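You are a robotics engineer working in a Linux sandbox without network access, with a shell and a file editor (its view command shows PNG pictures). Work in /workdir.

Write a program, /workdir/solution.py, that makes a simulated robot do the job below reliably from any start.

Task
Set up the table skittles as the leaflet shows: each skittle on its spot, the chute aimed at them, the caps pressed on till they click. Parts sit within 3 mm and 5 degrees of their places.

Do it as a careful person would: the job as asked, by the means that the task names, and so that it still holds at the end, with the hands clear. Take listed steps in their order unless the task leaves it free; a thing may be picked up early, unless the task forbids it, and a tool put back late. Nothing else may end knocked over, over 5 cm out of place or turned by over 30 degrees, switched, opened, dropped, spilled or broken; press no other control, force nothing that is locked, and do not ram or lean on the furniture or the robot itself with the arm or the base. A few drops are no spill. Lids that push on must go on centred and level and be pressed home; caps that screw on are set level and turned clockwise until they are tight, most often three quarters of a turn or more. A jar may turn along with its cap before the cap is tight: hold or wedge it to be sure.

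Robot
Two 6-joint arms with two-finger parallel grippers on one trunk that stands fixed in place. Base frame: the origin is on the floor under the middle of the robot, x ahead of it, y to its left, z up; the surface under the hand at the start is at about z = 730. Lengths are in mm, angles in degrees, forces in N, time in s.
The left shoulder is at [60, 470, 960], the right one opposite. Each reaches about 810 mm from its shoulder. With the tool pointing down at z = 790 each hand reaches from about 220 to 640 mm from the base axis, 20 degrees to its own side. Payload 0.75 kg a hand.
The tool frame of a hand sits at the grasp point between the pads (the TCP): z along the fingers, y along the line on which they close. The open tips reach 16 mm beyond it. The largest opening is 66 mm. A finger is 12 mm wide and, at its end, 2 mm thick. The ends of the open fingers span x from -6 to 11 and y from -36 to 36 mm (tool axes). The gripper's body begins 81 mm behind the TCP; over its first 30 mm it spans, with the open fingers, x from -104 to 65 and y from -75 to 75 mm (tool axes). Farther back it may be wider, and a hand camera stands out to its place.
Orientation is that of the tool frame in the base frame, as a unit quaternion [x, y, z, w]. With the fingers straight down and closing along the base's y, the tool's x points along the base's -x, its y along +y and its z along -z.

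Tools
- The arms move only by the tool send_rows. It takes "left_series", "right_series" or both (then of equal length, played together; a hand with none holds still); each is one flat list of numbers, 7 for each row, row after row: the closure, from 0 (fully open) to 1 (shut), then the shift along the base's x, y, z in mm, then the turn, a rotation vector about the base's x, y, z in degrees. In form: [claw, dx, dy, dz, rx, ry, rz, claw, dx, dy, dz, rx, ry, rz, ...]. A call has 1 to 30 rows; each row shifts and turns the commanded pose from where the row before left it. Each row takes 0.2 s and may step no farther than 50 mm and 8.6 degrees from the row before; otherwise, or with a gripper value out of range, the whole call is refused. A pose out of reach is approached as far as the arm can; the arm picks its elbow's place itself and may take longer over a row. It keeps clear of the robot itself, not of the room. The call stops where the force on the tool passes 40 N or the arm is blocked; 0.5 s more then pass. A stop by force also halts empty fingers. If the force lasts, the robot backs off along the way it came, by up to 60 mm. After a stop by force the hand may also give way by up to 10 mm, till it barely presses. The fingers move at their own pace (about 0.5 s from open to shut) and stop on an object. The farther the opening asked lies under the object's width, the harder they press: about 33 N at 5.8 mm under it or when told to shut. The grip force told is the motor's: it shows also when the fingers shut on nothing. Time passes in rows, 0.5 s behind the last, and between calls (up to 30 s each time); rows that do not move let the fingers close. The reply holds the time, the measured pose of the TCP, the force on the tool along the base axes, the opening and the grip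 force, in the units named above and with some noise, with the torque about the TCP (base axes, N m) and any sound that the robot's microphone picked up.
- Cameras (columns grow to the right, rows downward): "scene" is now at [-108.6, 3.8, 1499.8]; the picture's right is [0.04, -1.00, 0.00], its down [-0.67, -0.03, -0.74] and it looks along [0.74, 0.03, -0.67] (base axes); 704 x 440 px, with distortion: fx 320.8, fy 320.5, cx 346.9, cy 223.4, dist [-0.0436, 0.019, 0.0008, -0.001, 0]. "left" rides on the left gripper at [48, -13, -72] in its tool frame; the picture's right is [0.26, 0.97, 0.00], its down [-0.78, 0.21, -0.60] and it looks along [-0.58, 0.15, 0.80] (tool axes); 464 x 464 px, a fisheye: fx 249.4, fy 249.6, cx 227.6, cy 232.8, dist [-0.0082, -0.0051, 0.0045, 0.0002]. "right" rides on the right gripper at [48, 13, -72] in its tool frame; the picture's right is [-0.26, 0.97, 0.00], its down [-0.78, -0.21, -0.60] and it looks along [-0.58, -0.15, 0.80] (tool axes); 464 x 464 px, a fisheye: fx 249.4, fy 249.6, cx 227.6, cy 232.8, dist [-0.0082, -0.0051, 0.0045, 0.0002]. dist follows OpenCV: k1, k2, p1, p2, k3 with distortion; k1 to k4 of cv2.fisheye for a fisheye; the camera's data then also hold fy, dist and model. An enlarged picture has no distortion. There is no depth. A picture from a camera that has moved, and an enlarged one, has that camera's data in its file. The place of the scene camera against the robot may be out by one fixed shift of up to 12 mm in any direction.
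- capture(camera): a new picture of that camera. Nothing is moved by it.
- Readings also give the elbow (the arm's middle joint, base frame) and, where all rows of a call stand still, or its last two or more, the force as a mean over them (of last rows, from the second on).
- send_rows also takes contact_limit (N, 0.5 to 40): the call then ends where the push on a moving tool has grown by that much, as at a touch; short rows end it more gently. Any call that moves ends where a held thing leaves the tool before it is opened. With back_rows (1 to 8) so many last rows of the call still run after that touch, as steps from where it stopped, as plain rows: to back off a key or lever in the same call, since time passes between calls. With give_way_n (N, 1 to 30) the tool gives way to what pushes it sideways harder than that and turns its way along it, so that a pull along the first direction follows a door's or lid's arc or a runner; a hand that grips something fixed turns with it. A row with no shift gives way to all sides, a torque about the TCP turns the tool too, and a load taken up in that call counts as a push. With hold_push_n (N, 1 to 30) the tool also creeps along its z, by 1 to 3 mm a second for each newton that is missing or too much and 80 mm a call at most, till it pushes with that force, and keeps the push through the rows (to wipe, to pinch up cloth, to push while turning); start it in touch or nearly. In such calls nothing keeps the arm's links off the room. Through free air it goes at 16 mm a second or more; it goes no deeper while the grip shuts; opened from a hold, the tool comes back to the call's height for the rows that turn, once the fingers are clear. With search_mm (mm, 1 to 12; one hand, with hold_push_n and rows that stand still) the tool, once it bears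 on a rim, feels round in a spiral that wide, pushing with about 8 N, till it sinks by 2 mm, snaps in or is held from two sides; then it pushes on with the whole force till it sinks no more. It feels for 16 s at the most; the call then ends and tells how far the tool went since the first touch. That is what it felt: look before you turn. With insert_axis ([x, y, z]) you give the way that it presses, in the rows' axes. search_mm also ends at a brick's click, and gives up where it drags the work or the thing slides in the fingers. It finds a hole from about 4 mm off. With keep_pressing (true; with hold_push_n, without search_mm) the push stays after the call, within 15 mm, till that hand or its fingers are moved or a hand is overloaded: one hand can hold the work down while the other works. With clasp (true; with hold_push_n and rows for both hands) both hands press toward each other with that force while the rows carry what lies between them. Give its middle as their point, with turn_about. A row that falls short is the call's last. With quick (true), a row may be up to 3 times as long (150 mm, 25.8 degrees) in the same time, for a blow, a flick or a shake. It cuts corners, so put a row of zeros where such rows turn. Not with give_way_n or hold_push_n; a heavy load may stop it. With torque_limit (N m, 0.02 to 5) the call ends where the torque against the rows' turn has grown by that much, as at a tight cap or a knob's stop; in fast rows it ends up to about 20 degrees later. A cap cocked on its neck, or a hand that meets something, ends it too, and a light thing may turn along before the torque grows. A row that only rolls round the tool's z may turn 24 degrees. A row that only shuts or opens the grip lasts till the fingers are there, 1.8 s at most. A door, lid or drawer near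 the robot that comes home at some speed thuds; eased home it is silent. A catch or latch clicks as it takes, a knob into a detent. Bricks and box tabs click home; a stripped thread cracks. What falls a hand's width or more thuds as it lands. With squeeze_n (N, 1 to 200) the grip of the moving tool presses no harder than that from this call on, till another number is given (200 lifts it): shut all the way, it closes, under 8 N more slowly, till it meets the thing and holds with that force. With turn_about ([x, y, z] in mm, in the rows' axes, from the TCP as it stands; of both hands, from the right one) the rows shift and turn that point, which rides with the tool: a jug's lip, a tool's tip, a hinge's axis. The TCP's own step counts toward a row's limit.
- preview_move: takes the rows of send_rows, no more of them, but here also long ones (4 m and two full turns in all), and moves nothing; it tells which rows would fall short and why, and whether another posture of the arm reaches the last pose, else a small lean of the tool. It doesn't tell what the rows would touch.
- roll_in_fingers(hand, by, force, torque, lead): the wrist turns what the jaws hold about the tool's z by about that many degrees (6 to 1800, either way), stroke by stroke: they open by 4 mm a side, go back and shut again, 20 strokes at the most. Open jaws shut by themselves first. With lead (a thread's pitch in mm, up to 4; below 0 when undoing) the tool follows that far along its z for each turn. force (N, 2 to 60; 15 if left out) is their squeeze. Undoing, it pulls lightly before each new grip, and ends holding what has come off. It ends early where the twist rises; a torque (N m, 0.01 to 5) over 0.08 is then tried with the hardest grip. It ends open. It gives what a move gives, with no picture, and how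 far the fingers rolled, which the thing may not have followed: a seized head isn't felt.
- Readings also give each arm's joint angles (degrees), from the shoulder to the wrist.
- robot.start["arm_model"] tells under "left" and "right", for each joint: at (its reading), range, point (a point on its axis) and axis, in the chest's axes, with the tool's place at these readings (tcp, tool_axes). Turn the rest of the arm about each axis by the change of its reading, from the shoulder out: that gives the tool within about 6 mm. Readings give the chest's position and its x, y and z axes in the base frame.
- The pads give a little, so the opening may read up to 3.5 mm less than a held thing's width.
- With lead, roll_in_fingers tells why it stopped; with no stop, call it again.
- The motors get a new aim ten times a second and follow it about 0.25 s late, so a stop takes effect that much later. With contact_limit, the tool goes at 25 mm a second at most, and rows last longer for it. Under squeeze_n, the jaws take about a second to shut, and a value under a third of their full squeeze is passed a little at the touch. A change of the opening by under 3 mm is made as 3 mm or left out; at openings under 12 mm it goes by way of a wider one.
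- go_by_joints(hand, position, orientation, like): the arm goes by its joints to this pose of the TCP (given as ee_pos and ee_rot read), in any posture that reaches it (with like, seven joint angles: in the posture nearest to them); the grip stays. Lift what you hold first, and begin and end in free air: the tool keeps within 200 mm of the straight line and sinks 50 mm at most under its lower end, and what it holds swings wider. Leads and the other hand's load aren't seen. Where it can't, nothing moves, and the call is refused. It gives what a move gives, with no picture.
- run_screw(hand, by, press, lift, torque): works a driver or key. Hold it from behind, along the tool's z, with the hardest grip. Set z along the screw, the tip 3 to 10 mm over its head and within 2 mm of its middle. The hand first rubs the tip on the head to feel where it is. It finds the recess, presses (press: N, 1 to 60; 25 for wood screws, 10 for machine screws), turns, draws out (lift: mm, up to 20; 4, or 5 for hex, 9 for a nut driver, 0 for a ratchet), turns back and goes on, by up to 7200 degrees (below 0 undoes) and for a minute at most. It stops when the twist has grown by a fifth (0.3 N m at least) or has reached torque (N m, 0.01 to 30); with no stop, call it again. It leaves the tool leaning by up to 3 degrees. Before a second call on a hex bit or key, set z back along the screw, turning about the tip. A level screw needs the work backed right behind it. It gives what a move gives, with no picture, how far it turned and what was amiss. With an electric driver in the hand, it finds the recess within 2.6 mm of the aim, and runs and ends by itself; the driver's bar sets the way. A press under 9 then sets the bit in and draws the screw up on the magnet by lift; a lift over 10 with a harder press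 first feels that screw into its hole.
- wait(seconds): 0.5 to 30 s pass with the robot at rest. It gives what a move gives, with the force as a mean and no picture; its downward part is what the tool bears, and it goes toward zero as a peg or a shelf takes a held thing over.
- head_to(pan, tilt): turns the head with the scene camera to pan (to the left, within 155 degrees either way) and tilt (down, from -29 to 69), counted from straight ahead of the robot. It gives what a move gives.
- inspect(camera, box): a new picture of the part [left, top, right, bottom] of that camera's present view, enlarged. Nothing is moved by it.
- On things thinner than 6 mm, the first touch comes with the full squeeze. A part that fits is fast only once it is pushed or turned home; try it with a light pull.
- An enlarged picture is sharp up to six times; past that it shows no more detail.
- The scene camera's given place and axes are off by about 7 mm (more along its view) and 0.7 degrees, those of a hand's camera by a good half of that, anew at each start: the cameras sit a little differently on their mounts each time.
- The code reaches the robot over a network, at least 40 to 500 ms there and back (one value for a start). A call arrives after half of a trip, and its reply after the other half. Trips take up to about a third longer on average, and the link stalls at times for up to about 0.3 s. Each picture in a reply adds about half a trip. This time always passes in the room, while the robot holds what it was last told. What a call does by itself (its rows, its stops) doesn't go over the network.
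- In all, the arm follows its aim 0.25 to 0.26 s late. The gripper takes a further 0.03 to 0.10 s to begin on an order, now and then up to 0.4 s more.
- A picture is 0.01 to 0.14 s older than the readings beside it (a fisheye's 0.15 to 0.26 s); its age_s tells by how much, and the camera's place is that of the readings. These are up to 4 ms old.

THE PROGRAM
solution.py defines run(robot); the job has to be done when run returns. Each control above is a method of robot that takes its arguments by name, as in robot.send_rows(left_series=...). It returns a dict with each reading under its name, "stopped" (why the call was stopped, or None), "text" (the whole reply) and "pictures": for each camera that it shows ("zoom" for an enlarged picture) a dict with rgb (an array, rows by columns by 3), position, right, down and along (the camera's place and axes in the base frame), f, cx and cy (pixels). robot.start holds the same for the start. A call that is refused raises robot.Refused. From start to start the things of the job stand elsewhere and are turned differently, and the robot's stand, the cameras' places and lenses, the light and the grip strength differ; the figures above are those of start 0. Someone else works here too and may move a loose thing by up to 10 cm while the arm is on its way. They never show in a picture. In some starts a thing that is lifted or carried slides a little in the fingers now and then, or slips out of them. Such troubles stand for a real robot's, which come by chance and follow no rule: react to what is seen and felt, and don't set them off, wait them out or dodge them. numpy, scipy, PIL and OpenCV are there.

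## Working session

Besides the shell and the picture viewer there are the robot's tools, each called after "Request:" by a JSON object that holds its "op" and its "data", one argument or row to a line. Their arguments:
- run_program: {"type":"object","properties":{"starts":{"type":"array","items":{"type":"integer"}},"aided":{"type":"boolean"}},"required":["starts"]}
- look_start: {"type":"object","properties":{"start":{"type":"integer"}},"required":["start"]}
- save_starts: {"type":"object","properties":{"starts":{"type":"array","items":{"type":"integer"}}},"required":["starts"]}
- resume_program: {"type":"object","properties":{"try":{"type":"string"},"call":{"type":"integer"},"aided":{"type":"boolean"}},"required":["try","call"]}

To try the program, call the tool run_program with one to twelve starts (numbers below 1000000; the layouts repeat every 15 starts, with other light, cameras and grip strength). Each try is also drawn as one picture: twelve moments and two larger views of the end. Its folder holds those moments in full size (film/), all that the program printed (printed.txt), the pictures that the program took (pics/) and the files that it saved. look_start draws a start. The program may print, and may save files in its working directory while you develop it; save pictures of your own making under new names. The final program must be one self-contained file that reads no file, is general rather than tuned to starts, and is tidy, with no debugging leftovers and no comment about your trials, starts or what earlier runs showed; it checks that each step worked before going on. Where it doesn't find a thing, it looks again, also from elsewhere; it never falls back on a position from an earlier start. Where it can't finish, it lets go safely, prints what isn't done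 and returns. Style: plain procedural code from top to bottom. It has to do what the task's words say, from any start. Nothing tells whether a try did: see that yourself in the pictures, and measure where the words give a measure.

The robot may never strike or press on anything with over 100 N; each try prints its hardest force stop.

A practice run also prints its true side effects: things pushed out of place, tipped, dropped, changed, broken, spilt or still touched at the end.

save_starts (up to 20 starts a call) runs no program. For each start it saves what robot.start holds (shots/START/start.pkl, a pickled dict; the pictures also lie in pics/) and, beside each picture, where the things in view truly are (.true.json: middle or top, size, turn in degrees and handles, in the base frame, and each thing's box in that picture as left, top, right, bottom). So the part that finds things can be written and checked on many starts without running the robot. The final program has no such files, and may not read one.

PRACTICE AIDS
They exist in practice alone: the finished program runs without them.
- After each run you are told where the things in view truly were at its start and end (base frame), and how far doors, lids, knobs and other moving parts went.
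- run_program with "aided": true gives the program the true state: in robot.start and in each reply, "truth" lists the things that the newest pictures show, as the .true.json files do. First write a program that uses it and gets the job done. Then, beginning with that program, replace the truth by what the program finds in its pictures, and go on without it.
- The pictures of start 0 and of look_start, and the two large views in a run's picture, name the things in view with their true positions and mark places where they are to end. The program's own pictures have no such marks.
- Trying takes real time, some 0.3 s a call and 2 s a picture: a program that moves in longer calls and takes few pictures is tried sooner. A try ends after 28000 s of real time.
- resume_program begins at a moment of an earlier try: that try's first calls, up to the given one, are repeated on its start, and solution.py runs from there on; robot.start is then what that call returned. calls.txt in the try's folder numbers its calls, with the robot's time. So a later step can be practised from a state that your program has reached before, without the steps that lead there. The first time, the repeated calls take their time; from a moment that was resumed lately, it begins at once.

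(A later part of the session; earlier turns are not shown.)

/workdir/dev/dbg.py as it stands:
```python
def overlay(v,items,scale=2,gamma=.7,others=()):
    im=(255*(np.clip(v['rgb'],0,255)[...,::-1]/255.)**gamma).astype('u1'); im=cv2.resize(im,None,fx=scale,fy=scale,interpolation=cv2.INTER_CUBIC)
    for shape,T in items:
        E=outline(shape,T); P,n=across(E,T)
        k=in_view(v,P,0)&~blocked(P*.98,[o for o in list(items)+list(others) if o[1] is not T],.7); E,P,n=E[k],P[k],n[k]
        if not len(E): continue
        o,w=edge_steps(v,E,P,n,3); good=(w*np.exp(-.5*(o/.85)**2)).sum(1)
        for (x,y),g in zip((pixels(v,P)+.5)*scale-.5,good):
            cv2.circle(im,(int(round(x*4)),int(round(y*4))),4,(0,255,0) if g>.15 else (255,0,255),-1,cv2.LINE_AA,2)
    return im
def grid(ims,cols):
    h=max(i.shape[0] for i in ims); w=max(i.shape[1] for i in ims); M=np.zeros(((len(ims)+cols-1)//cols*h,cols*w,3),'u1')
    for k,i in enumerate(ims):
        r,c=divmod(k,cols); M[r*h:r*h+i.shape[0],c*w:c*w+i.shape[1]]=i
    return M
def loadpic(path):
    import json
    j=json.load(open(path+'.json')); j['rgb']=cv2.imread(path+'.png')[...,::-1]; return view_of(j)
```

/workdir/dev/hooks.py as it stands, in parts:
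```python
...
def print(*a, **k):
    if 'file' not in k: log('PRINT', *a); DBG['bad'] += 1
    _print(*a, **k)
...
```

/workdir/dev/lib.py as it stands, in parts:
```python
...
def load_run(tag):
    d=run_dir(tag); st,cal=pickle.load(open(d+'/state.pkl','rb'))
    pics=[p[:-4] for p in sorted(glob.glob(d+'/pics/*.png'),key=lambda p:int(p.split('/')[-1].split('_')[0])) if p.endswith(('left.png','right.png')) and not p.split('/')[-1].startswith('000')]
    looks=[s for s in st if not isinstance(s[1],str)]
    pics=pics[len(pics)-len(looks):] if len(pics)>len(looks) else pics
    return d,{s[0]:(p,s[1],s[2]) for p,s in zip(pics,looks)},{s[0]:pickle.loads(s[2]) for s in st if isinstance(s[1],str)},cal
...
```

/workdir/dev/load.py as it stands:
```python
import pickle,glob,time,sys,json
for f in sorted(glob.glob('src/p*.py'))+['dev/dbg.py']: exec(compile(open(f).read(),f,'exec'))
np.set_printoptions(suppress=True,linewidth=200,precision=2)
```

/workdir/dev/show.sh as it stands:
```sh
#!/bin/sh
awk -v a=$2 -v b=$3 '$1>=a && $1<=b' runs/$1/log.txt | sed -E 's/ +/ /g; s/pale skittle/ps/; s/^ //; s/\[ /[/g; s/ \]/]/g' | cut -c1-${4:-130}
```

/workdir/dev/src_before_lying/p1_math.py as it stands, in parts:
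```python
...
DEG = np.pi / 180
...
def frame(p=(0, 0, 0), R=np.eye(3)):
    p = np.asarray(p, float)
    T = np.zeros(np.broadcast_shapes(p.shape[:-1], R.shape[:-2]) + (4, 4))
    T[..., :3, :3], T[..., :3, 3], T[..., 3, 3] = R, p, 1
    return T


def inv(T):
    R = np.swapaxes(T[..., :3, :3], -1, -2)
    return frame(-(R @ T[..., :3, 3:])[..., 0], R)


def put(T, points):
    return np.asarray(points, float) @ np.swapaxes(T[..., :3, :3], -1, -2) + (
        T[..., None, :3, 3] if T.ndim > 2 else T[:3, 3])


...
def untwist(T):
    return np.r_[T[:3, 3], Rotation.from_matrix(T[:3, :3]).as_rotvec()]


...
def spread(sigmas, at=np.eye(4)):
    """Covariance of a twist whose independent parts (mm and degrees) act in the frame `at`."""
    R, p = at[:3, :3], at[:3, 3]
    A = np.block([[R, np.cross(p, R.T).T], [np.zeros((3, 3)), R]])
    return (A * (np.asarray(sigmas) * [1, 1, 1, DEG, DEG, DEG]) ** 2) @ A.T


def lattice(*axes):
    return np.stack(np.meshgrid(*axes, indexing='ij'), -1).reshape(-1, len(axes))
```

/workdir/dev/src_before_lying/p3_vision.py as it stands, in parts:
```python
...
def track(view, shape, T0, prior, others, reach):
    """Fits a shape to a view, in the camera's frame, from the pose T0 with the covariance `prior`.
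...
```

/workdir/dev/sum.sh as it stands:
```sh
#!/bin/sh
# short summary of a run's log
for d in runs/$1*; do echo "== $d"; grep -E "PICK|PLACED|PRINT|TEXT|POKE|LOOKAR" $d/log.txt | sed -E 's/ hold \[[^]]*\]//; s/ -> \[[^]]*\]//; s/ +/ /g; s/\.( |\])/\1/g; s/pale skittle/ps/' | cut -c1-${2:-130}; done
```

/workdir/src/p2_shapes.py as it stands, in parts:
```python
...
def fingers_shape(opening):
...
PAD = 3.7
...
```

View /workdir/runs/021_start10/film.png

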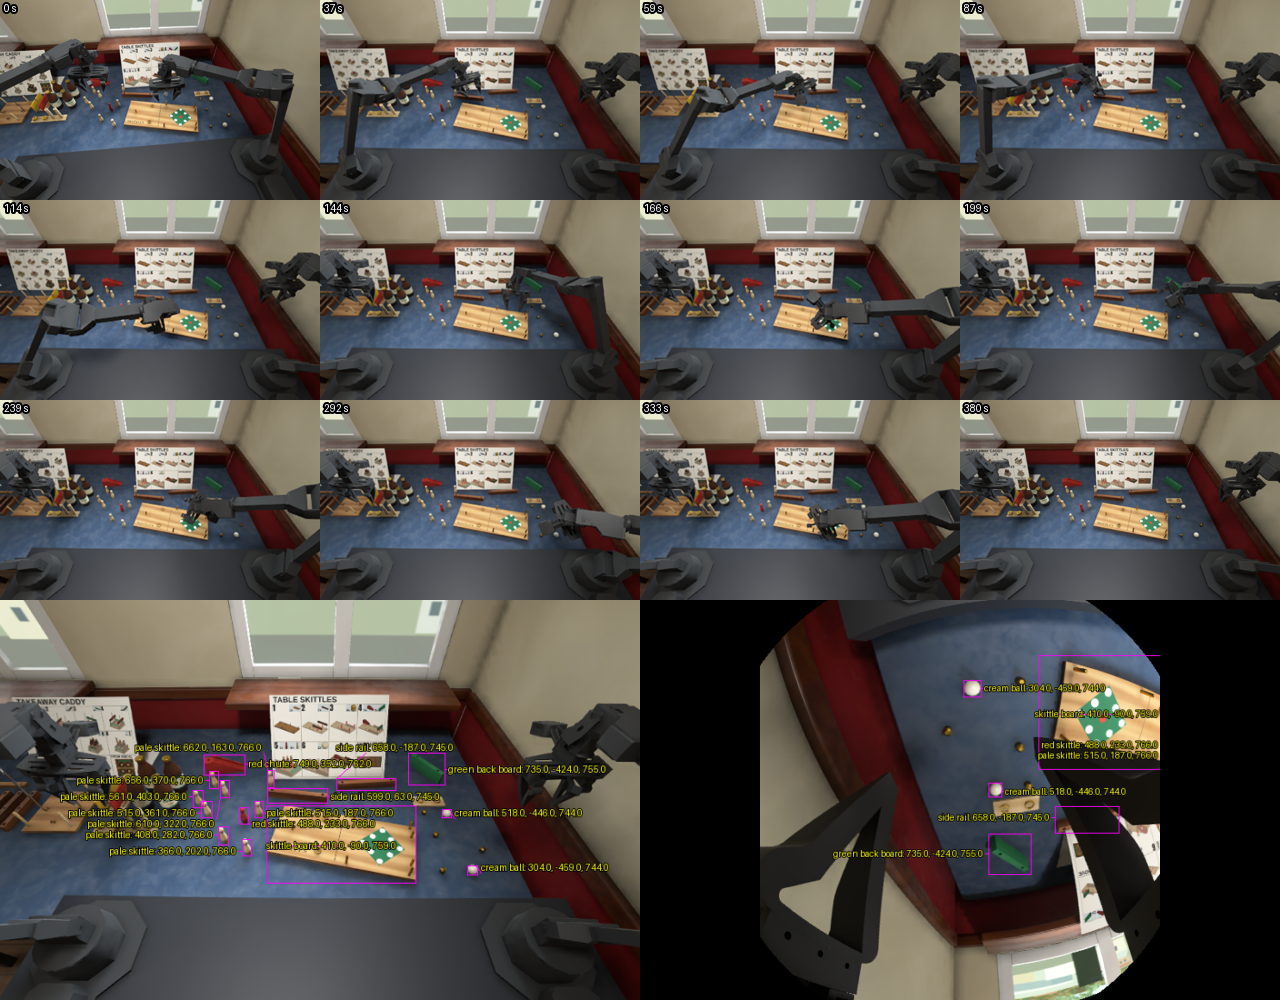

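```bash
cd /workdir; ls runs/021_start10 runs/021_start10/film; cat dev/lib.py; ls runs/021_start10/pics | head -80 | tr '\n' ' '; cat runs/021_start10/film/*.json 2>/dev/null | head -20
```

```text
runs/021_start10:
calls.txt
film
film.png
log.txt
pics
printed.txt
solution.py
state.pkl

runs/021_start10/film:
00_0s.png
01_37s.png
02_59s.png
03_87s.png
04_114s.png
05_144s.png
06_166s.png
07_199s.png
08_239s.png
09_292s.png
10_333s.png
11_380s.png
exec(open('dev/load.py').read())
def run_dir(tag): return sorted(glob.glob('runs/'+tag+'*'))[0] if not tag.startswith('runs') else tag
def load_run(tag):
    d=run_dir(tag); st,cal=pickle.load(open(d+'/state.pkl','rb'))
    pics=[p[:-4] for p in sorted(glob.glob(d+'/pics/*.png'),key=lambda p:int(p.split('/')[-1].split('_')[0])) if p.endswith(('left.png','right.png')) and not p.split('/')[-1].startswith('000')]
    looks=[s for s in st if not isinstance(s[1],str)]
    pics=pics[len(pics)-len(looks):] if len(pics)>len(looks) else pics
    return d,{s[0]:(p,s[1],s[2]) for p,s in zip(pics,looks)},{s[0]:pickle.loads(s[2]) for s in st if isinstance(s[1],str)},cal
def shape_of(n): return BOARD if n=='board' else KINDS[n]['shape']
def scene_views(d):
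    z=sorted(glob.glob(d+'/pics/*_zoom.png'),key=lambda p:int(p.split('/')[-1].split('_')[0]))
    return [(a[:-4],b[:-4]) for a,b in zip(z[::2],z[1::2])]
def world_at(tag,n):
    d,looks,worlds,cal=load_run(tag); keys=sorted(worlds); pairs=scene_views(d)[-len(worlds):]
    w=worlds[n]; a,b=pairs[keys.index(n)]
    v=mosaic(loadpic(a),loadpic(b)); v['T']=w['level']@v['T']
    for p in w['parts']:
        if p['slot']: p['slot']=min((s for s in SLOTS if s['kind']==p['kind']),key=lambda s:norm((s['T']-p['slot']['T'])[:3,3]))
    w['clutter'],w['top']=clutter(v,w)
    return v,w,{h:cal[h][2] for h in cal} if cal else None
def show_world(v,w,path='v/see.jpg',scale=1):
    im=overlay(v,[(s,inv(v['T'])@T) for s,T in bodies(w)],scale)
    H=space_of(w)[0]; H=np.clip((H-TABLE)*2.5,0,255).astype('u1')[::-1,::-1]; H=cv2.applyColorMap(H,cv2.COLORMAP_JET)
    H=cv2.resize(H,None,fx=im.shape[1]/H.shape[1],fy=im.shape[1]/H.shape[1],interpolation=cv2.INTER_NEAREST)
    cv2.imwrite(path,np.vstack([im,H]),[1,85])
000_left.json 000_left.png 000_right.json 000_right.png 000_scene.json 000_scene.png 005_scene.json 005_scene.png 006_zoom.json 006_zoom.png 007_zoom.json 007_zoom.png 008_zoom.json 008_zoom.png 009_zoom.json 009_zoom.png 013_left.json 013_left.png 017_left.json 017_left.png 021_left.json 021_left.png 025_left.json 025_left.png 029_left.json 029_left.png 033_left.json 033_left.png 037_left.json 037_left.png 041_left.json 041_left.png 046_left.json 046_left.png 048_left.json 048_left.png 053_zoom.json 053_zoom.png 054_zoom.json 054_zoom.png 058_right.json 058_right.png 062_right.json 062_right.png 066_right.json 066_right.png 069_right.json 069_right.png 073_right.json 073_right.png 077_right.json 077_right.png 083_zoom.json 083_zoom.png 084_zoom.json 084_zoom.png 088_right.json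 088_right.png 092_right.json 092_right.png 095_right.json 095_right.png 098_right.json 098_right.png 101_right.json 101_right.png 105_right.json 105_right.png 111_zoom.json 111_zoom.png 112_zoom.json 112_zoom.png 115_right.json 115_right.png 119_right.json 119_right.png 123_right.json 123_right.png 125_right.json 125_right.png 
```

```bash
cd /workdir; grep -l "leant" runs/*/log.txt; dev/sum.sh 021_start9 150 | head -70
```

```text
runs/021_start10/log.txt
== runs/021_start9
 76 240 PICK rail right [ 657 -214.2 745 ] tilt 22 tip 22 q [ 25 66 42 -8 52 117] True
 137 329 PRINT the rail does not find its pins
 150 355 PICK rail right [326 -0.6 745 ] tilt 0 tip 0 q [58 53 66 1 61 -1] True
 153 364 PRINT the rail is not where it was seen
 158 377 PICK rail right [275.3 37.2 745.1] tilt 16 tip 14 q [60 62 48 15 78 -5] True
 161 387 PRINT the rail lies otherwise than it seemed
 166 397 PICK rail right [237.6 -30.9 745 ] tilt 28 tip 22 q [ 58 61 53 21 84 -11] True
 220 479 PLACED rail [-0.8 -0.1 -0 ] yaw 0.1
 225 490 PICK rail left [653 67.5 745 ] tilt 31 tip -30 q [ -29 67 41 8 44 -124] False
 245 543 PICK rail right [324.4 -72.5 745 ] tilt 17 tip 0 q [55 57 59 -0 81 -4] True
 255 561 PRINT the rail has slid in the fingers
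 267 582 PICK rail right [326.6 -72.6 745 ] tilt 17 tip 0 q [55 57 58 -1 81 -4] True
 278 609 PRINT the right arm does not follow
 292 634 PICK rail right [326.4 -75 745 ] tilt 25 tip 0 q [55 60 55 -1 89 -4] True
 321 680 PLACED rail [-0.5 0.4 -0.1] yaw 0.1
 326 692 PICK cap right [ 482.4 -346.1 739.2] tilt 25 tip 0 q [ 25 46 87 -25 60 -49] True
 337 712 TEXT ['stopped in row 1 (right hand): the force on the tool passed its limit at 53 N (the readings are from after the stop); the commanded po
 337 712 PRINT the right arm was stopped: stopped in row 1 (right hand): the force on the tool passed its limit at 53 N (the readings are from after t
 343 723 PICK cap right [ 486 -346 739.2] tilt 25 tip 0 q [ 23 50 79 -20 68 -40] True
 354 743 TEXT ['stopped in row 1 (right hand): the force on the tool passed its limit at 48 N (the readings are from after the stop); the commanded po
 354 743 PRINT the right arm was stopped: stopped in row 1 (right hand): the force on the tool passed its limit at 48 N (the readings are from after t
 360 753 PICK cap right [ 488.7 -345.9 739.2] tilt 25 tip 0 q [ 24 47 85 -25 61 -50] True
 371 774 TEXT ['stopped in row 1 (right hand): the force on the tool passed its limit at 44 N (the readings are from after the stop); the commanded po
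 371 774 PRINT the right arm was stopped: stopped in row 1 (right hand): the force on the tool passed its limit at 44 N (the readings are from after t
 377 784 PICK cap right [ 491.5 -345.7 739.2] tilt 25 tip 0 q [ 23 36 109 -47 27 -84] True
 388 806 TEXT ['stopped in row 1 (right hand): the force on the tool passed its limit at 54 N (the readings are from after the stop); the commanded po
 388 806 PRINT the right arm was stopped: stopped in row 1 (right hand): the force on the tool passed its limit at 54 N (the readings are from after t
 394 819 PICK cap right [ 495 -342.1 739.2] tilt 25 tip 0 q [ 21 35 112 -50 18 -96] True
 405 843 TEXT ['stopped in row 1 (right hand): the force on the tool passed its limit at 59 N (the readings are from after the stop); the commanded po
 405 843 PRINT the right arm was stopped: stopped in row 1 (right hand): the force on the tool passed its limit at 59 N (the readings are from after t
 411 856 PICK cap right [ 496.6 -340.1 739.2] tilt 32 tip 0 q [ 27 51 78 -29 69 -47] True
 422 877 TEXT ['stopped in row 1 (right hand): the force on the tool passed its limit at 44 N (the readings are from after the stop); the commanded po
 422 877 PRINT the right arm was stopped: stopped in row 1 (right hand): the force on the tool passed its limit at 44 N (the readings are from after t
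 428 888 PICK cap right [ 500.6 -339 739.2] tilt 25 tip 0 q [ 21 35 111 -48 19 -98] True
 439 911 TEXT ['stopped in row 1 (right hand): the force on the tool passed its limit at 49 N (the readings are from after the stop); the commanded po
 439 911 PRINT the right arm was stopped: stopped in row 1 (right hand): the force on the tool passed its limit at 49 N (the readings are from after t
 445 924 PICK cap right [ 502.2 -337.7 739.2] tilt 25 tip 0 q [ 21 36 110 -48 19 -98] True
 481 980 POKE
 490 995 TEXT ['heard: snap'] None
 491 996 PRINT the cap does not come down
 496 1010 PICK cap right [ 516.9 -375.5 739.2] tilt 17 tip 0 q [ 11 36 106 -7 21 -161] True
 560 1101 PRINT the cap does not find its pins
 579 1143 PICK cap right [ 378.5 -403.8 739.2] tilt 17 tip 0 q [ 7 34 110 4 53 6] True
 587 1158 TEXT ['stopped in row 5 (right hand): the force on the tool passed its limit at 41 N (the readings are from after the stop); the commanded p
 587 1158 PRINT the right arm was stopped: stopped in row 5 (right hand): the force on the tool passed its limit at 41 N (the readings are from after 
 591 1164 PICK cap right [ 378.6 -403.9 739.2] tilt 25 tip 0 q [ 13 39 103 -7 62 -11] True
 601 1182 TEXT ['stopped in row 1 (right hand): the force on the tool passed its limit at 49 N (the readings are from after the stop); the commanded p
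 601 1182 PRINT the right arm was stopped: stopped in row 1 (right hand): the force on the tool passed its limit at 49 N (the readings are from after 
 606 1189 PICK cap right [ 378.5 -403.9 739.2] tilt 32 tip 0 q [-11 32 124 52 42 36] True
 616 1209 TEXT ['stopped in row 5 (right hand): the force on the tool passed its limit at 40 N (the readings are from after the stop); the commanded p
 616 1209 PRINT the right arm was stopped: stopped in row 5 (right hand): the force on the tool passed its limit at 40 N (the readings are from after 
 621 1219 PICK cap right [ 378.6 -403.9 739.2] tilt 8 tip 0 q [ 8 30 117 3 41 7] True
 631 1236 TEXT ['stopped in row 1 (right hand): the force on the tool passed its limit at 45 N (the readings are from after the stop); the commanded p
 631 1236 PRINT the right arm was stopped: stopped in row 1 (right hand): the force on the tool passed its limit at 45 N (the readings are from after 
 636 1243 PICK cap right [ 378.8 -404.4 739.2] tilt 8 tip 0 q [ 8 30 117 3 41 7] True
 644 1259 TEXT ['stopped in row 5 (right hand): the force on the tool passed its limit at 42 N (the readings are from after the stop); the commanded p
 644 1259 PRINT the right arm was stopped: stopped in row 5 (right hand): the force on the tool passed its limit at 42 N (the readings are from after 
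 648 1265 PICK cap right [ 378.8 -404.4 739.2] tilt 8 tip 0 q [ 8 30 117 3 41 7] True
 657 1282 TEXT ['stopped in row 5 (right hand): the force on the tool passed its limit at 40 N (the readings are from after the stop); the commanded p
 657 1282 PRINT the right arm was stopped: stopped in row 5 (right hand): the force on the tool passed its limit at 40 N (the readings are from after 
 661 1288 PICK cap right [ 378.8 -404.5 739.2] tilt 32 tip 0 q [-11 32 124 52 43 36] True
 670 1306 TEXT ['stopped in row 5 (right hand): the force on the tool passed its limit at 40 N (the readings are from after the stop); the commanded p
 670 1306 PRINT the right arm was stopped: stopped in row 5 (right hand): the force on the tool passed its limit at 40 N (the readings are from after 
```

```bash
cd /workdir; dev/show.sh 021_start9 326 340 150; echo; dev/show.sh 021_start9 579 590 150; grep CAL runs/021_start9/log.txt | cut -c1-220
```

```text
326 692 SURVEY [514.7 -58.1] -87.8 missing [] fallen [] filled 2
326 692 PICK cap right [482.4 -346.1 739.2] hold [8. 0. 17.9] tilt 25 tip 0 q [25. 46. 87. -25. 60. -49.] -> [599.5 -75.3 778.] True
328 701 lower 74 miss [-0.5 -0.1 -1.9] rot 0.3 F [0.9 0.3 2.]
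329 701 fit cap share 1.00 sight 1.00 n 42 [-0.1 -0.4 -0.1] [0. -0. 0.]
329 701 fit cap share 1.00 sight 1.00 n 42 [-0.1 -0.4 -0.1] [0. -0. 0.]
329 701 fit cap share 0.61 sight 1.00 n 29 [-1.6 -0.1 -0.] [0. 0. -0.4]
329 701 fit cap share 0.78 sight 1.00 n 29 [-1.5 -0.9 -0.] [-0. 0. 0.]
329 701 fit cap share 0.78 sight 1.00 n 30 [-1.2 -1.5 -0.] [-0. 0. -0.3]
329 701 fit cap share 0.58 sight 1.00 n 28 [-0.6 -1.9 -0.] [-0. 0. -0.]
329 701 fit cap share 0.61 sight 1.00 n 29 [-0. -2.1 -0.] [-0. 0. -0.1]
329 701 fit cap share 0.59 sight 1.00 n 29 [0.6 -2.1 -0.] [-0. -0. 0.1]
329 701 fit cap share 0.59 sight 1.00 n 28 [1.2 -1.8 -0.] [-0. -0. 0.1]
329 701 fit cap share 0.60 sight 1.00 n 29 [1.6 -1.3 -0.] [-0. -0. -0.5]
329 701 fit cap share 0.58 sight 1.00 n 28 [1.9 -0.8 -0.] [-0. -0. -0.2]
329 701 fit cap share 0.40 sight 1.00 n 20 [-2.4 -0.2 -0.1] [0. 0. -0.2]
329 701 fit cap share 0.38 sight 1.00 n 19 [-2.2 -1.2 -0.1] [-0. 0. 0.2]
329 701 fit cap share 0.38 sight 1.00 n 19 [-1.9 -2.1 -0.1] [-0. 0. 0.]
329 701 fit cap share 0.36 sight 1.00 n 18 [-1. -2.4 -0.] [-0. 0. -0.2]
329 701 fit cap share 0.59 sight 1.00 n 28 [0.5 1.5 -0.] [0. -0. -0.1]
329 701 fit cap share 0.60 sight 1.00 n 29 [-0. 1.5 -0.] [0. 0. 0.3]
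329 701 fit cap share 0.60 sight 1.00 n 29 [-0.6 1.4 -0.] [0. 0. -0.]
329 701 fit cap share 0.59 sight 1.00 n 28 [-1.1 1. -0.] [0. 0. 0.1]
329 701 fit cap share 0.60 sight 1.00 n 29 [-1.5 0.5 -0.] [0. 0. 0.3]
330 703 lower 22 miss [-1.2 -0.1 -0.] rot 0.3 F [-0.6 -0.2 0.6]
331 703 fit cap share 1.00 sight 1.00 n 42 [0. 0. -0.] [0. -0. -0.]
331 703 fit cap share 1.00 sight 1.00 n 42 [0. 0. -0.] [0. -0. 0.]
331 703 fit cap share 0.77 sight 1.00 n 28 [-1.3 0.3 0.] [0. 0. 0.1]
331 703 fit cap share 0.59 sight 1.00 n 29 [-1.2 -0.4 0.] [-0. 0. 0.1]
331 703 fit cap share 0.79 sight 1.00 n 30 [-0.8 -0.9 0.] [-0. 0. 0.]
331 703 fit cap share 0.60 sight 1.00 n 29 [-0.3 -1.3 0.] [-0. 0. -0.]
331 703 fit cap share 0.59 sight 1.00 n 29 [0.3 -1.4 0.] [-0. 0. -0.2]
331 703 fit cap share 0.60 sight 1.00 n 29 [0.9 -1.4 0.] [-0. -0. 0.]
331 703 fit cap share 0.60 sight 1.00 n 29 [1.4 -1.1 0.] [-0. -0. 0.1]
331 703 fit cap share 0.60 sight 1.00 n 29 [1.8 -0.7 0.] [-0. -0. -0.2]
331 703 fit cap share 0.48 sight 1.00 n 18 [2.3 -0.3 0.] [0. 0. 0.]
331 703 fit cap share 0.62 sight 1.00 n 31 [2.3 0.3 0.] [-0. 0. 0.1]
331 703 fit cap share 0.60 sight 1.00 n 30 [2.1 0.9 0.] [-0. 0. 0.1]
331 703 fit cap share 0.60 sight 1.00 n 30 [1.8 1.3 0.] [-0. 0. -0.]
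331 703 fit cap share 0.35 sight 1.00 n 17 [-1. -2.6 0.] [-0. 0. -0.3]
331 703 fit cap share 0.59 sight 1.00 n 28 [0.9 1.8 0.] [0. -0. 0.1]
331 703 fit cap share 0.59 sight 1.00 n 29 [0.3 1.9 0.] [0. 0. 0.3]
331 703 fit cap share 0.60 sight 1.00 n 29 [-0.3 1.7 0.] [0. 0. 0.1]
331 703 fit cap share 0.60 sight 1.00 n 29 [-0.8 1.4 0.] [0. 0. 0.]
331 703 fit cap share 0.59 sight 1.00 n 28 [-1.1 0.9 0.] [0. 0. 0.1]
332 705 lower 22 miss [-0.5 0.8 5.] rot 0.4 F [-8.3 -0.4 14.2]
333 707 lower 10 miss [-0.1 0.9 4.9] rot 0.2 F [-10.6 -1.8 17.2]
334 708 lower 10 miss [0. 0.9 4.9] rot 0.3 F [-11.4 -2. 19.]
335 710 lower 10 miss [0.2 0.9 5.] rot 0.3 F [-16. -2.8 24.7]
336 712 lower 10 miss [0.1 0.8 5.1] rot 0.4 F [-14.6 -2.3 24.5]
337 712 TEXT ['stopped in row 1 (right hand): the force on the tool passed its limit at 53 N (the readings are from after the stop); the commanded pos
337 712 PRINT the right arm was stopped: stopped in row 1 (right hand): the force on the tool passed its limit at 53 N (the readings are from after th
338 713 fingers 44.0 43.8 F [0.4 -0.6 1.1]

579 1143 SURVEY [515.4 -59.2] -87.9 missing [] fallen [] filled 3
579 1143 PICK cap right [378.5 -403.8 739.2] hold [6.8 0. 18.9] tilt 17 tip 0 q [7. 34. 110. 4. 53. 6.] -> [606.6 -256.6 778.] True
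580 1148 lower 74 miss [-0.1 -0.6 0.5] rot 0.2 F [0.8 -0.4 1.9]
581 1148 fit cap share 0.98 sight 1.00 n 42 [0.4 -1. -0.1] [-0. -0. -0.]
581 1148 fit cap share 0.98 sight 1.00 n 42 [0.4 -1. -0.1] [-0. -0. -0.]
581 1148 fit cap share 0.59 sight 1.00 n 30 [-1. -1.6 -0.] [-0. 0. 0.3]
581 1148 fit cap share 0.80 sight 1.00 n 30 [-0.8 -2. 0.] [-0. 0. -0.5]
581 1148 fit cap share 0.62 sight 1.00 n 30 [-0.4 -2.6 0.] [-0. 0. -0.6]
581 1148 fit cap share 0.62 sight 1.00 n 30 [0.2 -3. -0.] [-0. 0. -0.1]
581 1148 fit cap share 0.60 sight 1.00 n 29 [0.7 -3. -0.] [-0. 0. -0.2]
581 1148 fit cap share 0.59 sight 1.00 n 29 [1.2 -3.1 -0.] [0. 0. -0.6]
581 1148 fit cap share 0.61 sight 1.00 n 31 [1.9 -3.1 -0.] [0. 0. 0.2]
581 1148 fit cap share 0.60 sight 1.00 n 30 [2.6 -2.7 -0.] [0. 0. 0.]
581 1148 fit cap share 0.60 sight 1.00 n 30 [2.9 -2.1 -0.] [0. 0. -0.]
581 1148 fit cap share 0.62 sight 1.00 n 31 [3. -1.4 -0.] [0. 0. -0.1]
581 1148 fit cap share 0.60 sight 1.00 n 29 [2.6 -0.7 0.] [-0. 0. -0.1]
581 1148 fit cap share 0.60 sight 1.00 n 29 [2.1 -0.4 -0.] [0. -0. 0.9]
581 1148 fit cap share 0.60 sight 1.00 n 29 [2. 0.1 -0.] [0. -0. 0.]
581 1148 fit cap share 0.60 sight 1.00 n 29 [1.3 0.4 -0.] [0. -0. 0.5]
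581 1148 fit cap share 0.60 sight 1.00 n 30 [0.7 0.5 -0.] [0. 0. 0.5]
581 1148 fit cap share 0.58 sight 1.00 n 29 [0. 0.3 0.] [0. 0. 0.2]
581 1148 fit cap share 0.61 sight 1.00 n 31 [-0.5 -0.1 -0.] [0. 0. -0.5]
581 1148 fit cap share 0.58 sight 1.00 n 28 [-0.9 -0.8 -0.] [0. 0. 0.2]
582 1150 lower 22 miss [-0.6 0.5 -0.3] rot 0.1 F [0.8 0.2 1.3]
583 1150 fit cap share 0.99 sight 1.00 n 43 [-0.2 -0.1 -0.] [-0. -0. -0.]
583 1150 fit cap share 0.99 sight 1.00 n 43 [-0.2 -0.1 -0.1] [-0. -0. 0.]
583 1150 fit cap share 0.60 sight 1.00 n 30 [-1.1 -0.6 0.] [0. -0. -0.5]
583 1150 fit cap share 0.58 sight 1.00 n 29 [-0.9 -1.3 0.] [-0. 0. -0.4]
583 1150 fit cap share 0.60 sight 1.00 n 28 [-0.5 -1.9 0.] [-0. 0. -0.6]
583 1150 fit cap share 0.62 sight 1.00 n 30 [0.1 -2.2 -0.] [-0. 0. 0.2]
583 1150 fit cap share 0.60 sight 1.00 n 30 [0.6 -2.1 -0.] [-0. 0. -1.1]
583 1150 fit cap share 0.60 sight 1.00 n 30 [1.2 -2.5 -0.] [0. 0. 0.]
583 1150 fit cap share 0.61 sight 1.00 n 30 [1.8 -2.4 0.1] [0. 0. 0.5]
583 1150 fit cap share 0.59 sight 1.00 n 30 [2.3 -1.9 0.] [0. 0. 0.3]
583 1150 fit cap share 0.62 sight 1.00 n 31 [2.5 -1.4 0.] [0. 0. -0.2]
583 1150 fit cap share 0.59 sight 1.00 n 30 [2.7 -0.7 0.] [0. 0. -0.5]
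583 1150 fit cap share 0.60 sight 1.00 n 30 [2.5 -0.2 -0.] [-0. 0. -0.]
583 1150 fit cap share 0.60 sight 1.00 n 29 [1.9 0.2 -0.] [0. -0. 0.8]
583 1150 fit cap share 0.60 sight 1.00 n 29 [1.6 0.7 0.] [0. -0. 0.4]
583 1150 fit cap share 0.59 sight 1.00 n 28 [1.1 1.1 0.] [0. -0. -0.1]
583 1150 fit cap share 0.57 sight 1.00 n 29 [0.4 1.1 0.] [0. 0. 1.1]
583 1150 fit cap share 0.59 sight 1.00 n 30 [-0.2 1. 0.1] [-0. -0. 0.5]
583 1150 fit cap share 0.60 sight 1.00 n 30 [-0.7 0.6 0.] [0. 0. -0.4]
583 1150 fit cap share 0.57 sight 1.00 n 28 [-1. -0.1 0.] [-0. -0. 0.2]
584 1153 lower 21 miss [-2.4 0.2 5.1] rot 0.7 F [-12.2 -2.9 21.1]
585 1154 lower 10 miss [-2.3 0.1 5.] rot 0.8 F [-15.6 -2.9 25.1]
586 1156 lower 10 miss [-1.7 0.3 5.1] rot 0.8 F [-16. -3.9 32.2]
587 1158 TEXT ['stopped in row 5 (right hand): the force on the tool passed its limit at 41 N (the readings are from after the stop); the commanded po
587 1158 PRINT the right arm was stopped: stopped in row 5 (right hand): the force on the tool passed its limit at 41 N (the readings are from after t
  25    84 CAL left [-0.7  0.3 -0.6  1.9 -1.7  1. ] base [-16.3  13.7   0.2] [0.  0.2 0.2] tool [-0.7 -0.6  0.4] res [1.1 0.5 0.4 3.  0.3 0.4] 0.33
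  37   119 CAL left [-0.7  0.2 -0.6  1.8 -1.7  1.1] base [-16.8  14.2  -0.1] [0.1 0.3 0.3] tool [-0.5 -0.5  0.8] res [1.3 0.5 0.2 2.4 0.8 1.  0.8 0.9 6.5 0.8] 1.25
  59   188 CAL right [ 1.1  0.2  0.1 -1.4  0.2 -0.1] base [-4.1  6.3  2.4] [-0.1  0.1 -0.6] tool [ 1.1  3.6 -6.8] res [1.3 0.8 0.7 1.4 0.8 1.8] 0.26
  72   234 CAL right [ 1.1  0.1  0.2 -1.4  0.2 -0.2] base [-3.5  6.9  1.9] [-0.   0.  -0.7] tool [ 1.4  3.5 -7.3] res [1.1 0.7 0.8 1.1 0.9 2.1 0.7 0.5 1.  0.5] 0.24
```

```bash
cd /workdir; cat dev/load.py; cat dev/see.py; grep -h "CAL" runs/02[01]*/log.txt | awk '{print $4}' >/dev/null; for d in runs/02[01]*; do echo $d $(grep CAL $d/log.txt | sed -E 's/.*CAL ([a-z]+).*tool (\[[^]]*\]).*/\1 \2/' | tr -s ' ' | sed -n '2p;4p'); done
```

```text
import pickle,glob,time,sys,json
for f in sorted(glob.glob('src/p*.py'))+['dev/dbg.py']: exec(compile(open(f).read(),f,'exec'))
np.set_printoptions(suppress=True,linewidth=200,precision=2)
exec(open('dev/load.py').read())
def run_dir(tag): return sorted(glob.glob('runs/'+tag+'*'))[0] if not tag.startswith('runs') else tag
def load_run(tag):
    d=run_dir(tag); st,cal=pickle.load(open(d+'/state.pkl','rb'))
    pics=[p[:-4] for p in sorted(glob.glob(d+'/pics/*.png'),key=lambda p:int(p.split('/')[-1].split('_')[0])) if p.endswith(('left.png','right.png')) and not p.split('/')[-1].startswith('000')]
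    looks=[s for s in st if not isinstance(s[1],str)]
    pics=pics[len(pics)-len(looks):] if len(pics)>len(looks) else pics
    return d,{s[0]:(p,s[1],s[2]) for p,s in zip(pics,looks)},{s[0]:pickle.loads(s[2]) for s in st if isinstance(s[1],str)},cal
def shape_of(n): return BOARD if n=='board' else KINDS[n]['shape']
if __name__=='__main__':
    d,looks,worlds,cal=load_run(sys.argv[1]); scale=float(sys.argv[2]); ims=[]; crop=None
    for a in sys.argv[3:]:
        if ',' in a: crop=[int(int(x)*scale) for x in a.split(',')]; continue
        p,T,items=looks[int(a)]; v=loadpic(p); last={}
        for it in items[1:]:
            if it[0]!='other': last[it[0]]=(shape_of(it[0]),it[2])
        im=overlay(v,[(fingers_shape(items[0][1]),items[0][2]),*last.values()],scale)
        if crop: im=im[crop[1]:crop[3],crop[0]:crop[2]].copy()
        cv2.putText(im,a,(5,20),0,.7,(0,255,255),2); ims.append(im)
    cv2.imwrite('v/see.jpg',grid(ims,min(len(ims),max(1,int(1900//ims[0].shape[1])))),[1,88])
runs/020_start3 left [0.7 0.2 0.7] right [-0.4 -0.4 -0.5]
runs/020_start4 left [-0.9 -1.1 -0.9] right [-0.5 0.6 -1. ]
runs/020_start5 left [-0.3 -0.8 0.8] right [-0.4 0. -1. ]
runs/020_start6 left [-0.9 -0.9 -0.9] right [-0.5 0.6 -1.1]
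runs/020_start7 left [-1.1 -0.5 0.3] right [ 0.1 0.8 -1. ]
runs/020_start8 left [ 0.1 -0.6 0.5] right [-1.1 0.3 -0.8]
runs/021_start10 left [-1. -0.5 0.2] right [-0.5 1.1 -0.6]
runs/021_start11 left [ 1. -0.1 -0.4] right [-0.3 0.2 -0.6]
runs/021_start12 left [ 1. -0.1 1. ] right [-0.2 0.6 -1.3]
runs/021_start13 left [0.2 1.1 0.9] right [ 0.2 -0.2 -1.1]
runs/021_start14 left [-0.8 -0.5 0.6] right [-0.2 0.4 -0.8]
runs/021_start18 left [-0.8 -0.7 0.1] right [-0.2 0.5 -0.9]
runs/021_start19 left [-1.2 -0.3 -0.4] right [-0.3 0.9 -1.3]
runs/021_start9 left [-0.5 -0.5 0.8] right [ 1.4 3.5 -7.3]
```

```bash
cd /workdir; export OMP_NUM_THREADS=1 OPENBLAS_NUM_THREADS=1; cat dev/dbg.py; cat > dev/t40.py <<'E'
exec(open('dev/lib.py').read())
ims=[]
for tag in sys.argv[1:]:
    d,looks,worlds,cal=load_run(tag)
    for hand in ('left','right'):
        arm=cal[hand][2]; v=loadpic(d+'/pics/000_'+hand)
        e=untwist(inv(arm['given'])@arm['mount']); print(tag,hand,arm['given'][:3,:3]@e[:3],e[3:]/DEG)
        ims.append(overlay(v,[(fingers_shape(66),inv(arm['mount']))],2))
cv2.imwrite('v/see.jpg',grid(ims,2),[1,88])
E
python dev/t40.py 021_start9
```

```text
def overlay(v,items,scale=2,gamma=.7,others=()):
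    im=(255*(np.clip(v['rgb'],0,255)[...,::-1]/255.)**gamma).astype('u1'); im=cv2.resize(im,None,fx=scale,fy=scale,interpolation=cv2.INTER_CUBIC)
    for shape,T in items:
        E=outline(shape,T); P,n=across(E,T)
        k=in_view(v,P,0)&~blocked(P*.98,[o for o in list(items)+list(others) if o[1] is not T],.7); E,P,n=E[k],P[k],n[k]
        if not len(E): continue
        o,w=edge_steps(v,E,P,n,3); good=(w*np.exp(-.5*(o/.85)**2)).sum(1)
        for (x,y),g in zip((pixels(v,P)+.5)*scale-.5,good):
            cv2.circle(im,(int(round(x*4)),int(round(y*4))),4,(0,255,0) if g>.15 else (255,0,255),-1,cv2.LINE_AA,2)
    return im
def grid(ims,cols):
    h=max(i.shape[0] for i in ims); w=max(i.shape[1] for i in ims); M=np.zeros(((len(ims)+cols-1)//cols*h,cols*w,3),'u1')
    for k,i in enumerate(ims):
        r,c=divmod(k,cols); M[r*h:r*h+i.shape[0],c*w:c*w+i.shape[1]]=i
    return M
def loadpic(path):
    import json
    j=json.load(open(path+'.json')); j['rgb']=cv2.imread(path+'.png')[...,::-1]; return view_of(j)
021_start9 left [-2.76  3.79  6.53] [ 0.03  0.27 -0.26]
021_start9 right [ 3.85  0.18 -2.85] [-0.04  0.3  -0.51]
```

View /workdir/v/see.jpg

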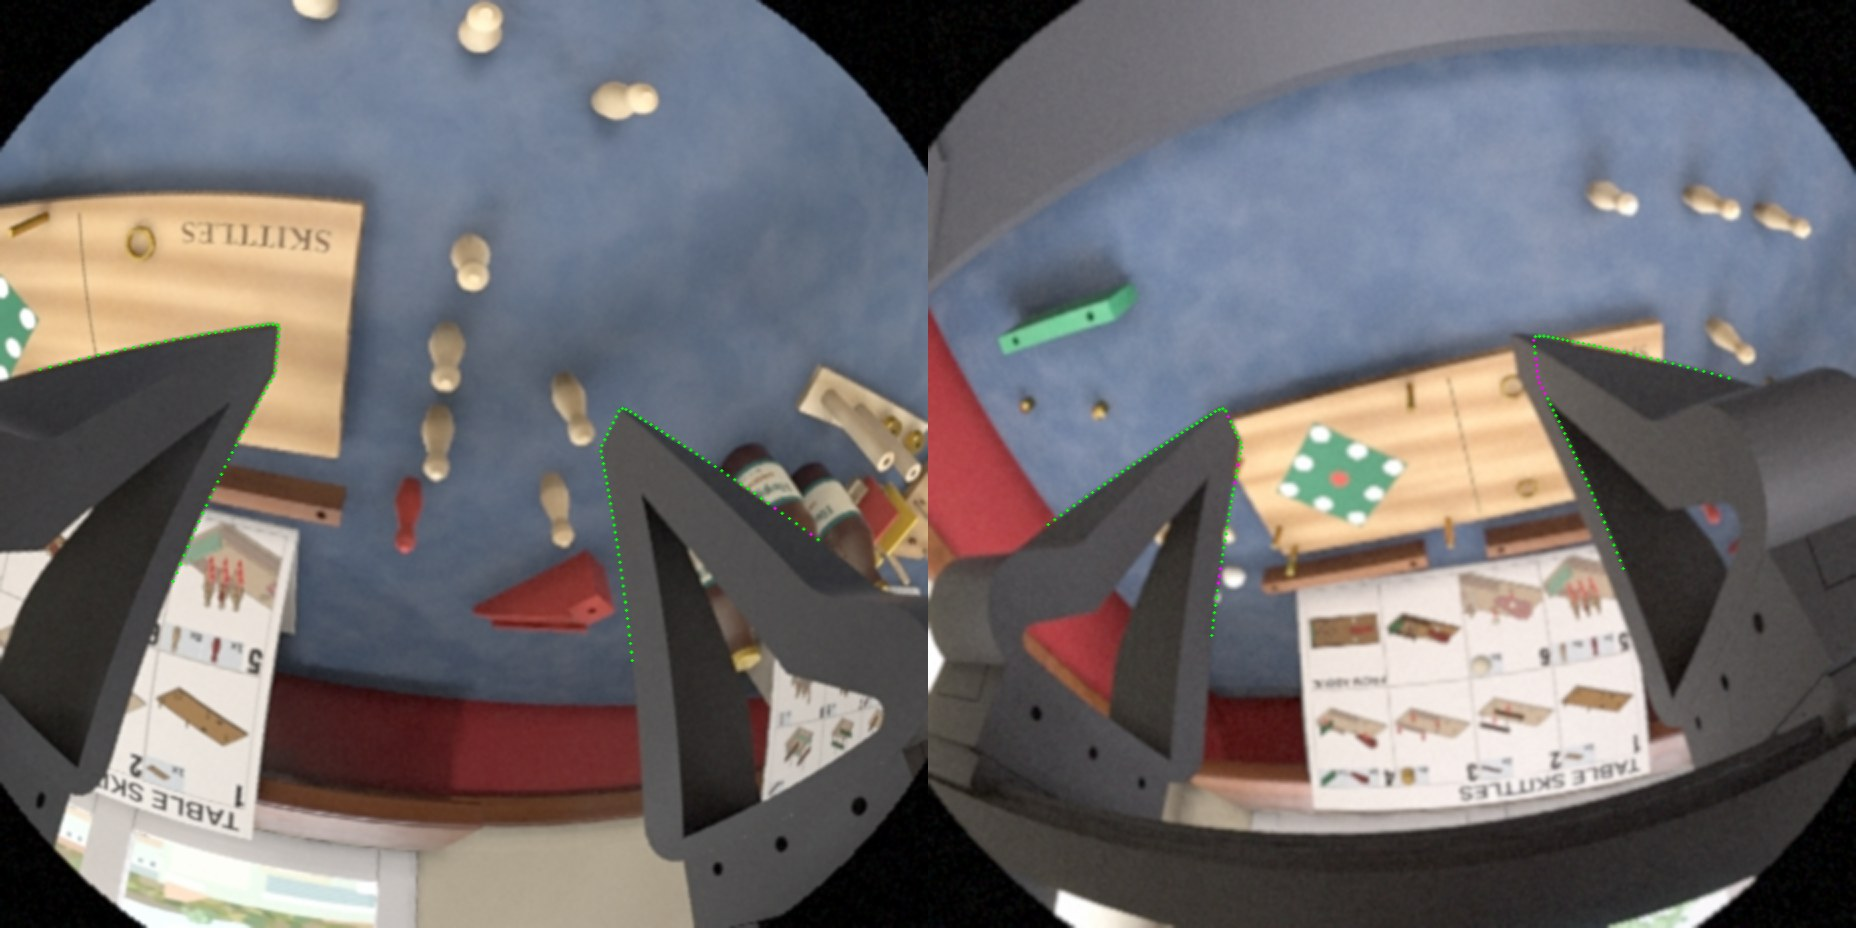

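```bash
cd /workdir; export OMP_NUM_THREADS=1 OPENBLAS_NUM_THREADS=1; cat > dev/t40.py <<'E'
exec(open('dev/lib.py').read())
fingers=fingers_shape(66)
for d in sorted(glob.glob('runs/02[01]*')):
    d,looks,worlds,cal=load_run(d)
    for hand in ('left','right'):
        if hand not in cal: continue
        arm=cal[hand][2]; given=arm['given']; prior=spread((3,3,3,.4,.4,.4),given)
        paths=[d+'/pics/000_'+hand]+[p for p,_,it in looks.values() if p.endswith(hand) and it[0][1]>65][:5]
        out=[]; t=time.time()
        for p in paths:
            v=loadpic(p)
            fits=[track(v,fingers,inv(given)@frame(x),prior,[],6) for x in lattice(*[[-5,0,5]]*3)]
            b=max(fits,key=lambda f:f['share']); b=track(v,fingers,b['T'],prior,[],2)
            out.append((put(arm['mount']@b['T'],(PAD,0,12))-(PAD,0,12),b['share'],sum(f['share']>b['share']-.02 for f in fits)))
        print(d[5:],hand[0],'%.1fs'%((time.time()-t)/len(paths)),' '.join('%s %.2f %d'%(str(o.round(1)).replace('  ',' '),s,n) for o,s,n in out))
E
python dev/t40.py
```

```text
020_start3 l 0.4s [ 0. -0. -0.1] 1.00 23 [0.1 0. 0.1] 0.96 23 [ 0.  0.1 -0.2] 1.00 24 [ 0.1 0.1 -0.1] 0.99 20 [ 0.1 0.1 -0.2] 0.98 22 [ 0.1 0.1 -0.1] 0.95 24
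020_start3 r 0.4s [ 0. -0.  0.1] 1.00 19 [-0. -0.  0.1] 1.00 18 [-0.1 0.  0.2] 0.98 18 [-0.1 -0.1 0. ] 0.99 18 [-0. -0.  0.1] 0.96 17 [-0.1 -0.  0.2] 0.98 19
020_start4 l 0.4s [ 0.  0. -0.1] 1.00 27 [0.1 0.1 0.1] 0.92 25 [0. 0.2 0.3] 1.00 26 [0.1 0. 0.2] 0.93 13 [0.1 0.1 0.2] 0.95 24 [-0. -0.  0.1] 0.98 27
020_start4 r 0.4s [-0.1 -0.  0.1] 0.98 18 [-0. -0. -0.1] 0.99 21 [-0.1 0.  0.1] 0.99 18 [-0. -0.1 -0.2] 0.67 6 [ 2.  3.3 -6.8] 0.93 11 [-0.1 0.  0. ] 0.99 19
020_start5 l 0.4s [ 0. -0. -0.1] 0.99 22 [0.1 0.1 0. ] 0.99 23 [ 0.1 0. -0.1] 0.97 19 [ 0.1 -0. -0. ] 0.99 19 [ 0.1 0. -0. ] 0.99 23 [ 0.  0. -0.1] 1.00 21
020_start5 r 0.4s [ 0.  0. -0.1] 0.98 22 [ 0.1 0.1 -0.2] 0.97 23 [ 0. -0. 0.] 0.99 22 [ 0.1 0. -0.2] 0.99 17 [ 0.1 0. -0.1] 0.98 13 [ 0.  0. -0.3] 0.96 20
020_start6 l 0.4s [-0. -0. -0.] 0.97 20 [ 0. -0. 0.] 0.97 27 [ 0.  0. -0.1] 1.00 26 [-0.  0.1 -0. ] 1.00 22 [-0. 0. -0.] 0.98 22 [-0. 0. 0.] 0.96 24
020_start6 r 0.4s [ 0.1 0. -0.1] 1.00 22 [ 0.1 0. -0.1] 0.99 23 [ 0. 0. -0.] 0.97 14 [ 0.  0. -0.1] 0.99 19 [ 0.1 0. -0. ] 1.00 13 [ 0.1 -0. -0.2] 0.99 16
020_start7 l 0.4s [-0.1 -0.  0.2] 0.96 22 [-0.  0.1 0.1] 0.93 21 [-0.  0.1 -0.1] 0.99 22 [ 0.  0. -0.1] 0.99 23 [-0. 0. 0.] 0.97 21 [-0.  0.1 0. ] 1.00 22
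020_start7 r 0.4s [ 0. -0. -0.] 1.00 21 [ 0. -0. -0.1] 0.99 24 [ 0. -0. -0.] 0.98 17 [-0. -0.1 -0. ] 0.99 12 [ 0. -0. -0.1] 0.98 12 [-0. -0.  0.1] 0.98 20
020_start8 l 0.4s [-0. -0. 0.] 0.99 21 [ 0.  0. -0.1] 1.00 14 [ 0.  0. -0.1] 0.99 23 [ 0. -0. 0.] 0.99 22 [-0.  0.1 0. ] 0.99 22 [-0.1 -0.  0.1] 0.97 19
020_start8 r 0.4s [ 0.  0. -0.1] 1.00 26 [ 0.1 0. -0.2] 1.00 26 [0. 0. 0.1] 0.98 26 [ 0. -0. -0.1] 0.98 17 [ 0.1 -0. -0.2] 0.98 27 [0. 0. 0.2] 0.97 26
021_start10 l 0.4s [ 0. -0. -0.1] 0.98 23 [-0.1 0.2 -0.1] 0.98 26 [ 0.1 0.1 -0.1] 0.99 26 [ 0.1 -0. -0.1] 0.99 24 [ 0.  0.2 -0.2] 0.97 26 [ 0.1 0.1 -0.3] 0.97 27
021_start10 r 0.4s [-0. -0. -0.1] 0.99 17 [ 0.1 0. -0.3] 1.00 20 [-0. 0. -0.] 0.96 13 [-0.1 0.1 0.1] 0.98 14 [-0.  0.1 -0. ] 1.00 14 [-0. -0.1 -0. ] 0.98 14
021_start11 l 0.4s [ 0. -0.  0.1] 0.99 19 [0.1 0.1 0.1] 0.98 17 [ 2. -2.9 -8.7] 0.55 11 [-0.1 0.2 0.3] 0.99 15 [-0.  0.2 0.1] 0.98 18 [ 0.  0.1 -0. ] 1.00 16
021_start11 r 0.4s [-0. -0.  0.2] 1.00 13 [ 0. -0.1 0.1] 0.99 13 [-0.1 -0.1 0.3] 0.91 7 [-0.1 0.  0.3] 0.99 9 [-0. -0.  0.2] 0.99 10 [-0.1 -0.1 0.2] 0.99 13
021_start12 l 0.4s [-0. -0. 0.] 0.98 25 [ 0.1 0.1 -0.2] 0.99 25 [ 0.  0.1 -0.1] 0.99 25 [ 2.3 -3.1 -7.6] 0.49 5 [ 0.1 0.1 -0.1] 0.97 23 [-0.5 -0.1 -1.1] 0.57 9
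021_start12 r 0.4s [ 0.  0. -0.1] 0.99 24 [ 0.1 0. -0.3] 1.00 25 [ 0.1 0. -0.1] 0.98 22 [ 0.1 0. -0. ] 0.99 22 [ 0. -0.1 -0.1] 0.96 22 [ 0.1 0. -0.4] 0.96 23
021_start13 l 0.4s [ 0.1 0. -0.1] 0.98 21 [ 0.  0.1 -0. ] 1.00 17 [ 0.  0.1 -0. ] 1.00 14 [ 0.  0.1 -0.2] 1.00 18 [ 0.1 0.1 -0.2] 1.00 18 [ 0.  0.1 -0. ] 0.98 20
021_start13 r 0.3s [ 0. -0. 0.] 0.99 17 [ 0.  0. -0.1] 0.99 19 [-0. -0.1 0.1] 0.98 16 [ 0. -0.1 0. ] 1.00 17 [ 0.1 -0.  0.1] 0.99 16 [-0.1 0.1 0.2] 0.99 12
021_start14 l 0.4s [-0.1 -0.  0.1] 0.99 18 [-0.1 0.2 0.3] 0.97 17 [-0.1 0.2 0.2] 0.99 5 [-0.  0.  0.5] 0.98 22 [-0.  0.2 -0. ] 0.99 18 [-0.1 0.2 0.4] 0.99 15
021_start14 r 0.3s [-0.  0.  0.1] 0.99 27 [ 0. -0. -0.] 0.98 27 [-0.1 0.1 0.1] 1.00 26 [ 0. -0. -0.1] 0.85 14 [-0.  0.  0.2] 0.95 19 [-0. -0.1 -0.1] 0.98 21
021_start18 l 0.3s [ 0.1 -0. -0.1] 1.00 19 [ 0.1 0.1 -0.1] 1.00 16 [ 0.1 0.1 -0.2] 1.00 9 [0.1 0.1 0.1] 0.95 15 [ 0.2 0.1 -0.2] 0.98 16 [ 0.2 0.1 -0.3] 1.00 17
021_start18 r 0.4s [ 0.1 0. -0.1] 0.94 12 [ 0.1 -0. -0.2] 0.98 18 [ 0.1 0.1 -0.2] 0.96 12 [-0. -0.1 -0.3] 0.98 17 [ 0.1 0. -0. ] 0.98 12 [-0. -0.1 -0.1] 0.98 19
021_start19 l 0.4s [ 0.1 -0. -0.2] 1.00 24 [ 0.1 0. -0.2] 0.99 17 [ 0.1 0.1 -0.2] 0.99 23 [ 0.1 0. -0.3] 0.99 26 [ 0.1 0.1 -0.2] 0.99 21 [ 0.1 0.1 -0.5] 0.99 27
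021_start19 r 0.4s [ 0.1 0. -0. ] 0.99 18 [ 0.1 -0.1 -0. ] 0.89 19 [ 4.5 -2.7 -12.7] 0.91 8 [ 0.1 -0.  0.1] 0.97 18 [ 4.6 -2.7 -12.9] 0.96 8 [ 4.5 -2.8 -13. ] 0.95 6
021_start9 l 0.4s [ 0.  0. -0.1] 0.98 16 [0.1 0. 0.1] 0.95 15 [ 0.  0.1 -0.1] 0.99 16 [ 0.  0.1 -0.2] 0.97 16 [-0. 0. 0.] 0.98 15 [ 0.  0. -0.1] 1.00 14
021_start9 r 0.4s [-2.3 -3.2 7.1] 0.98 1 [-2.2 -3.1 6.7] 0.99 5 [-2.3 -3.1 7.1] 0.99 5 [-2.2 -3.2 6.7] 1.00 8 [-2.3 -3.4 7.2] 0.99 5 [-2.2 -3.3 6.9] 0.99 5
```

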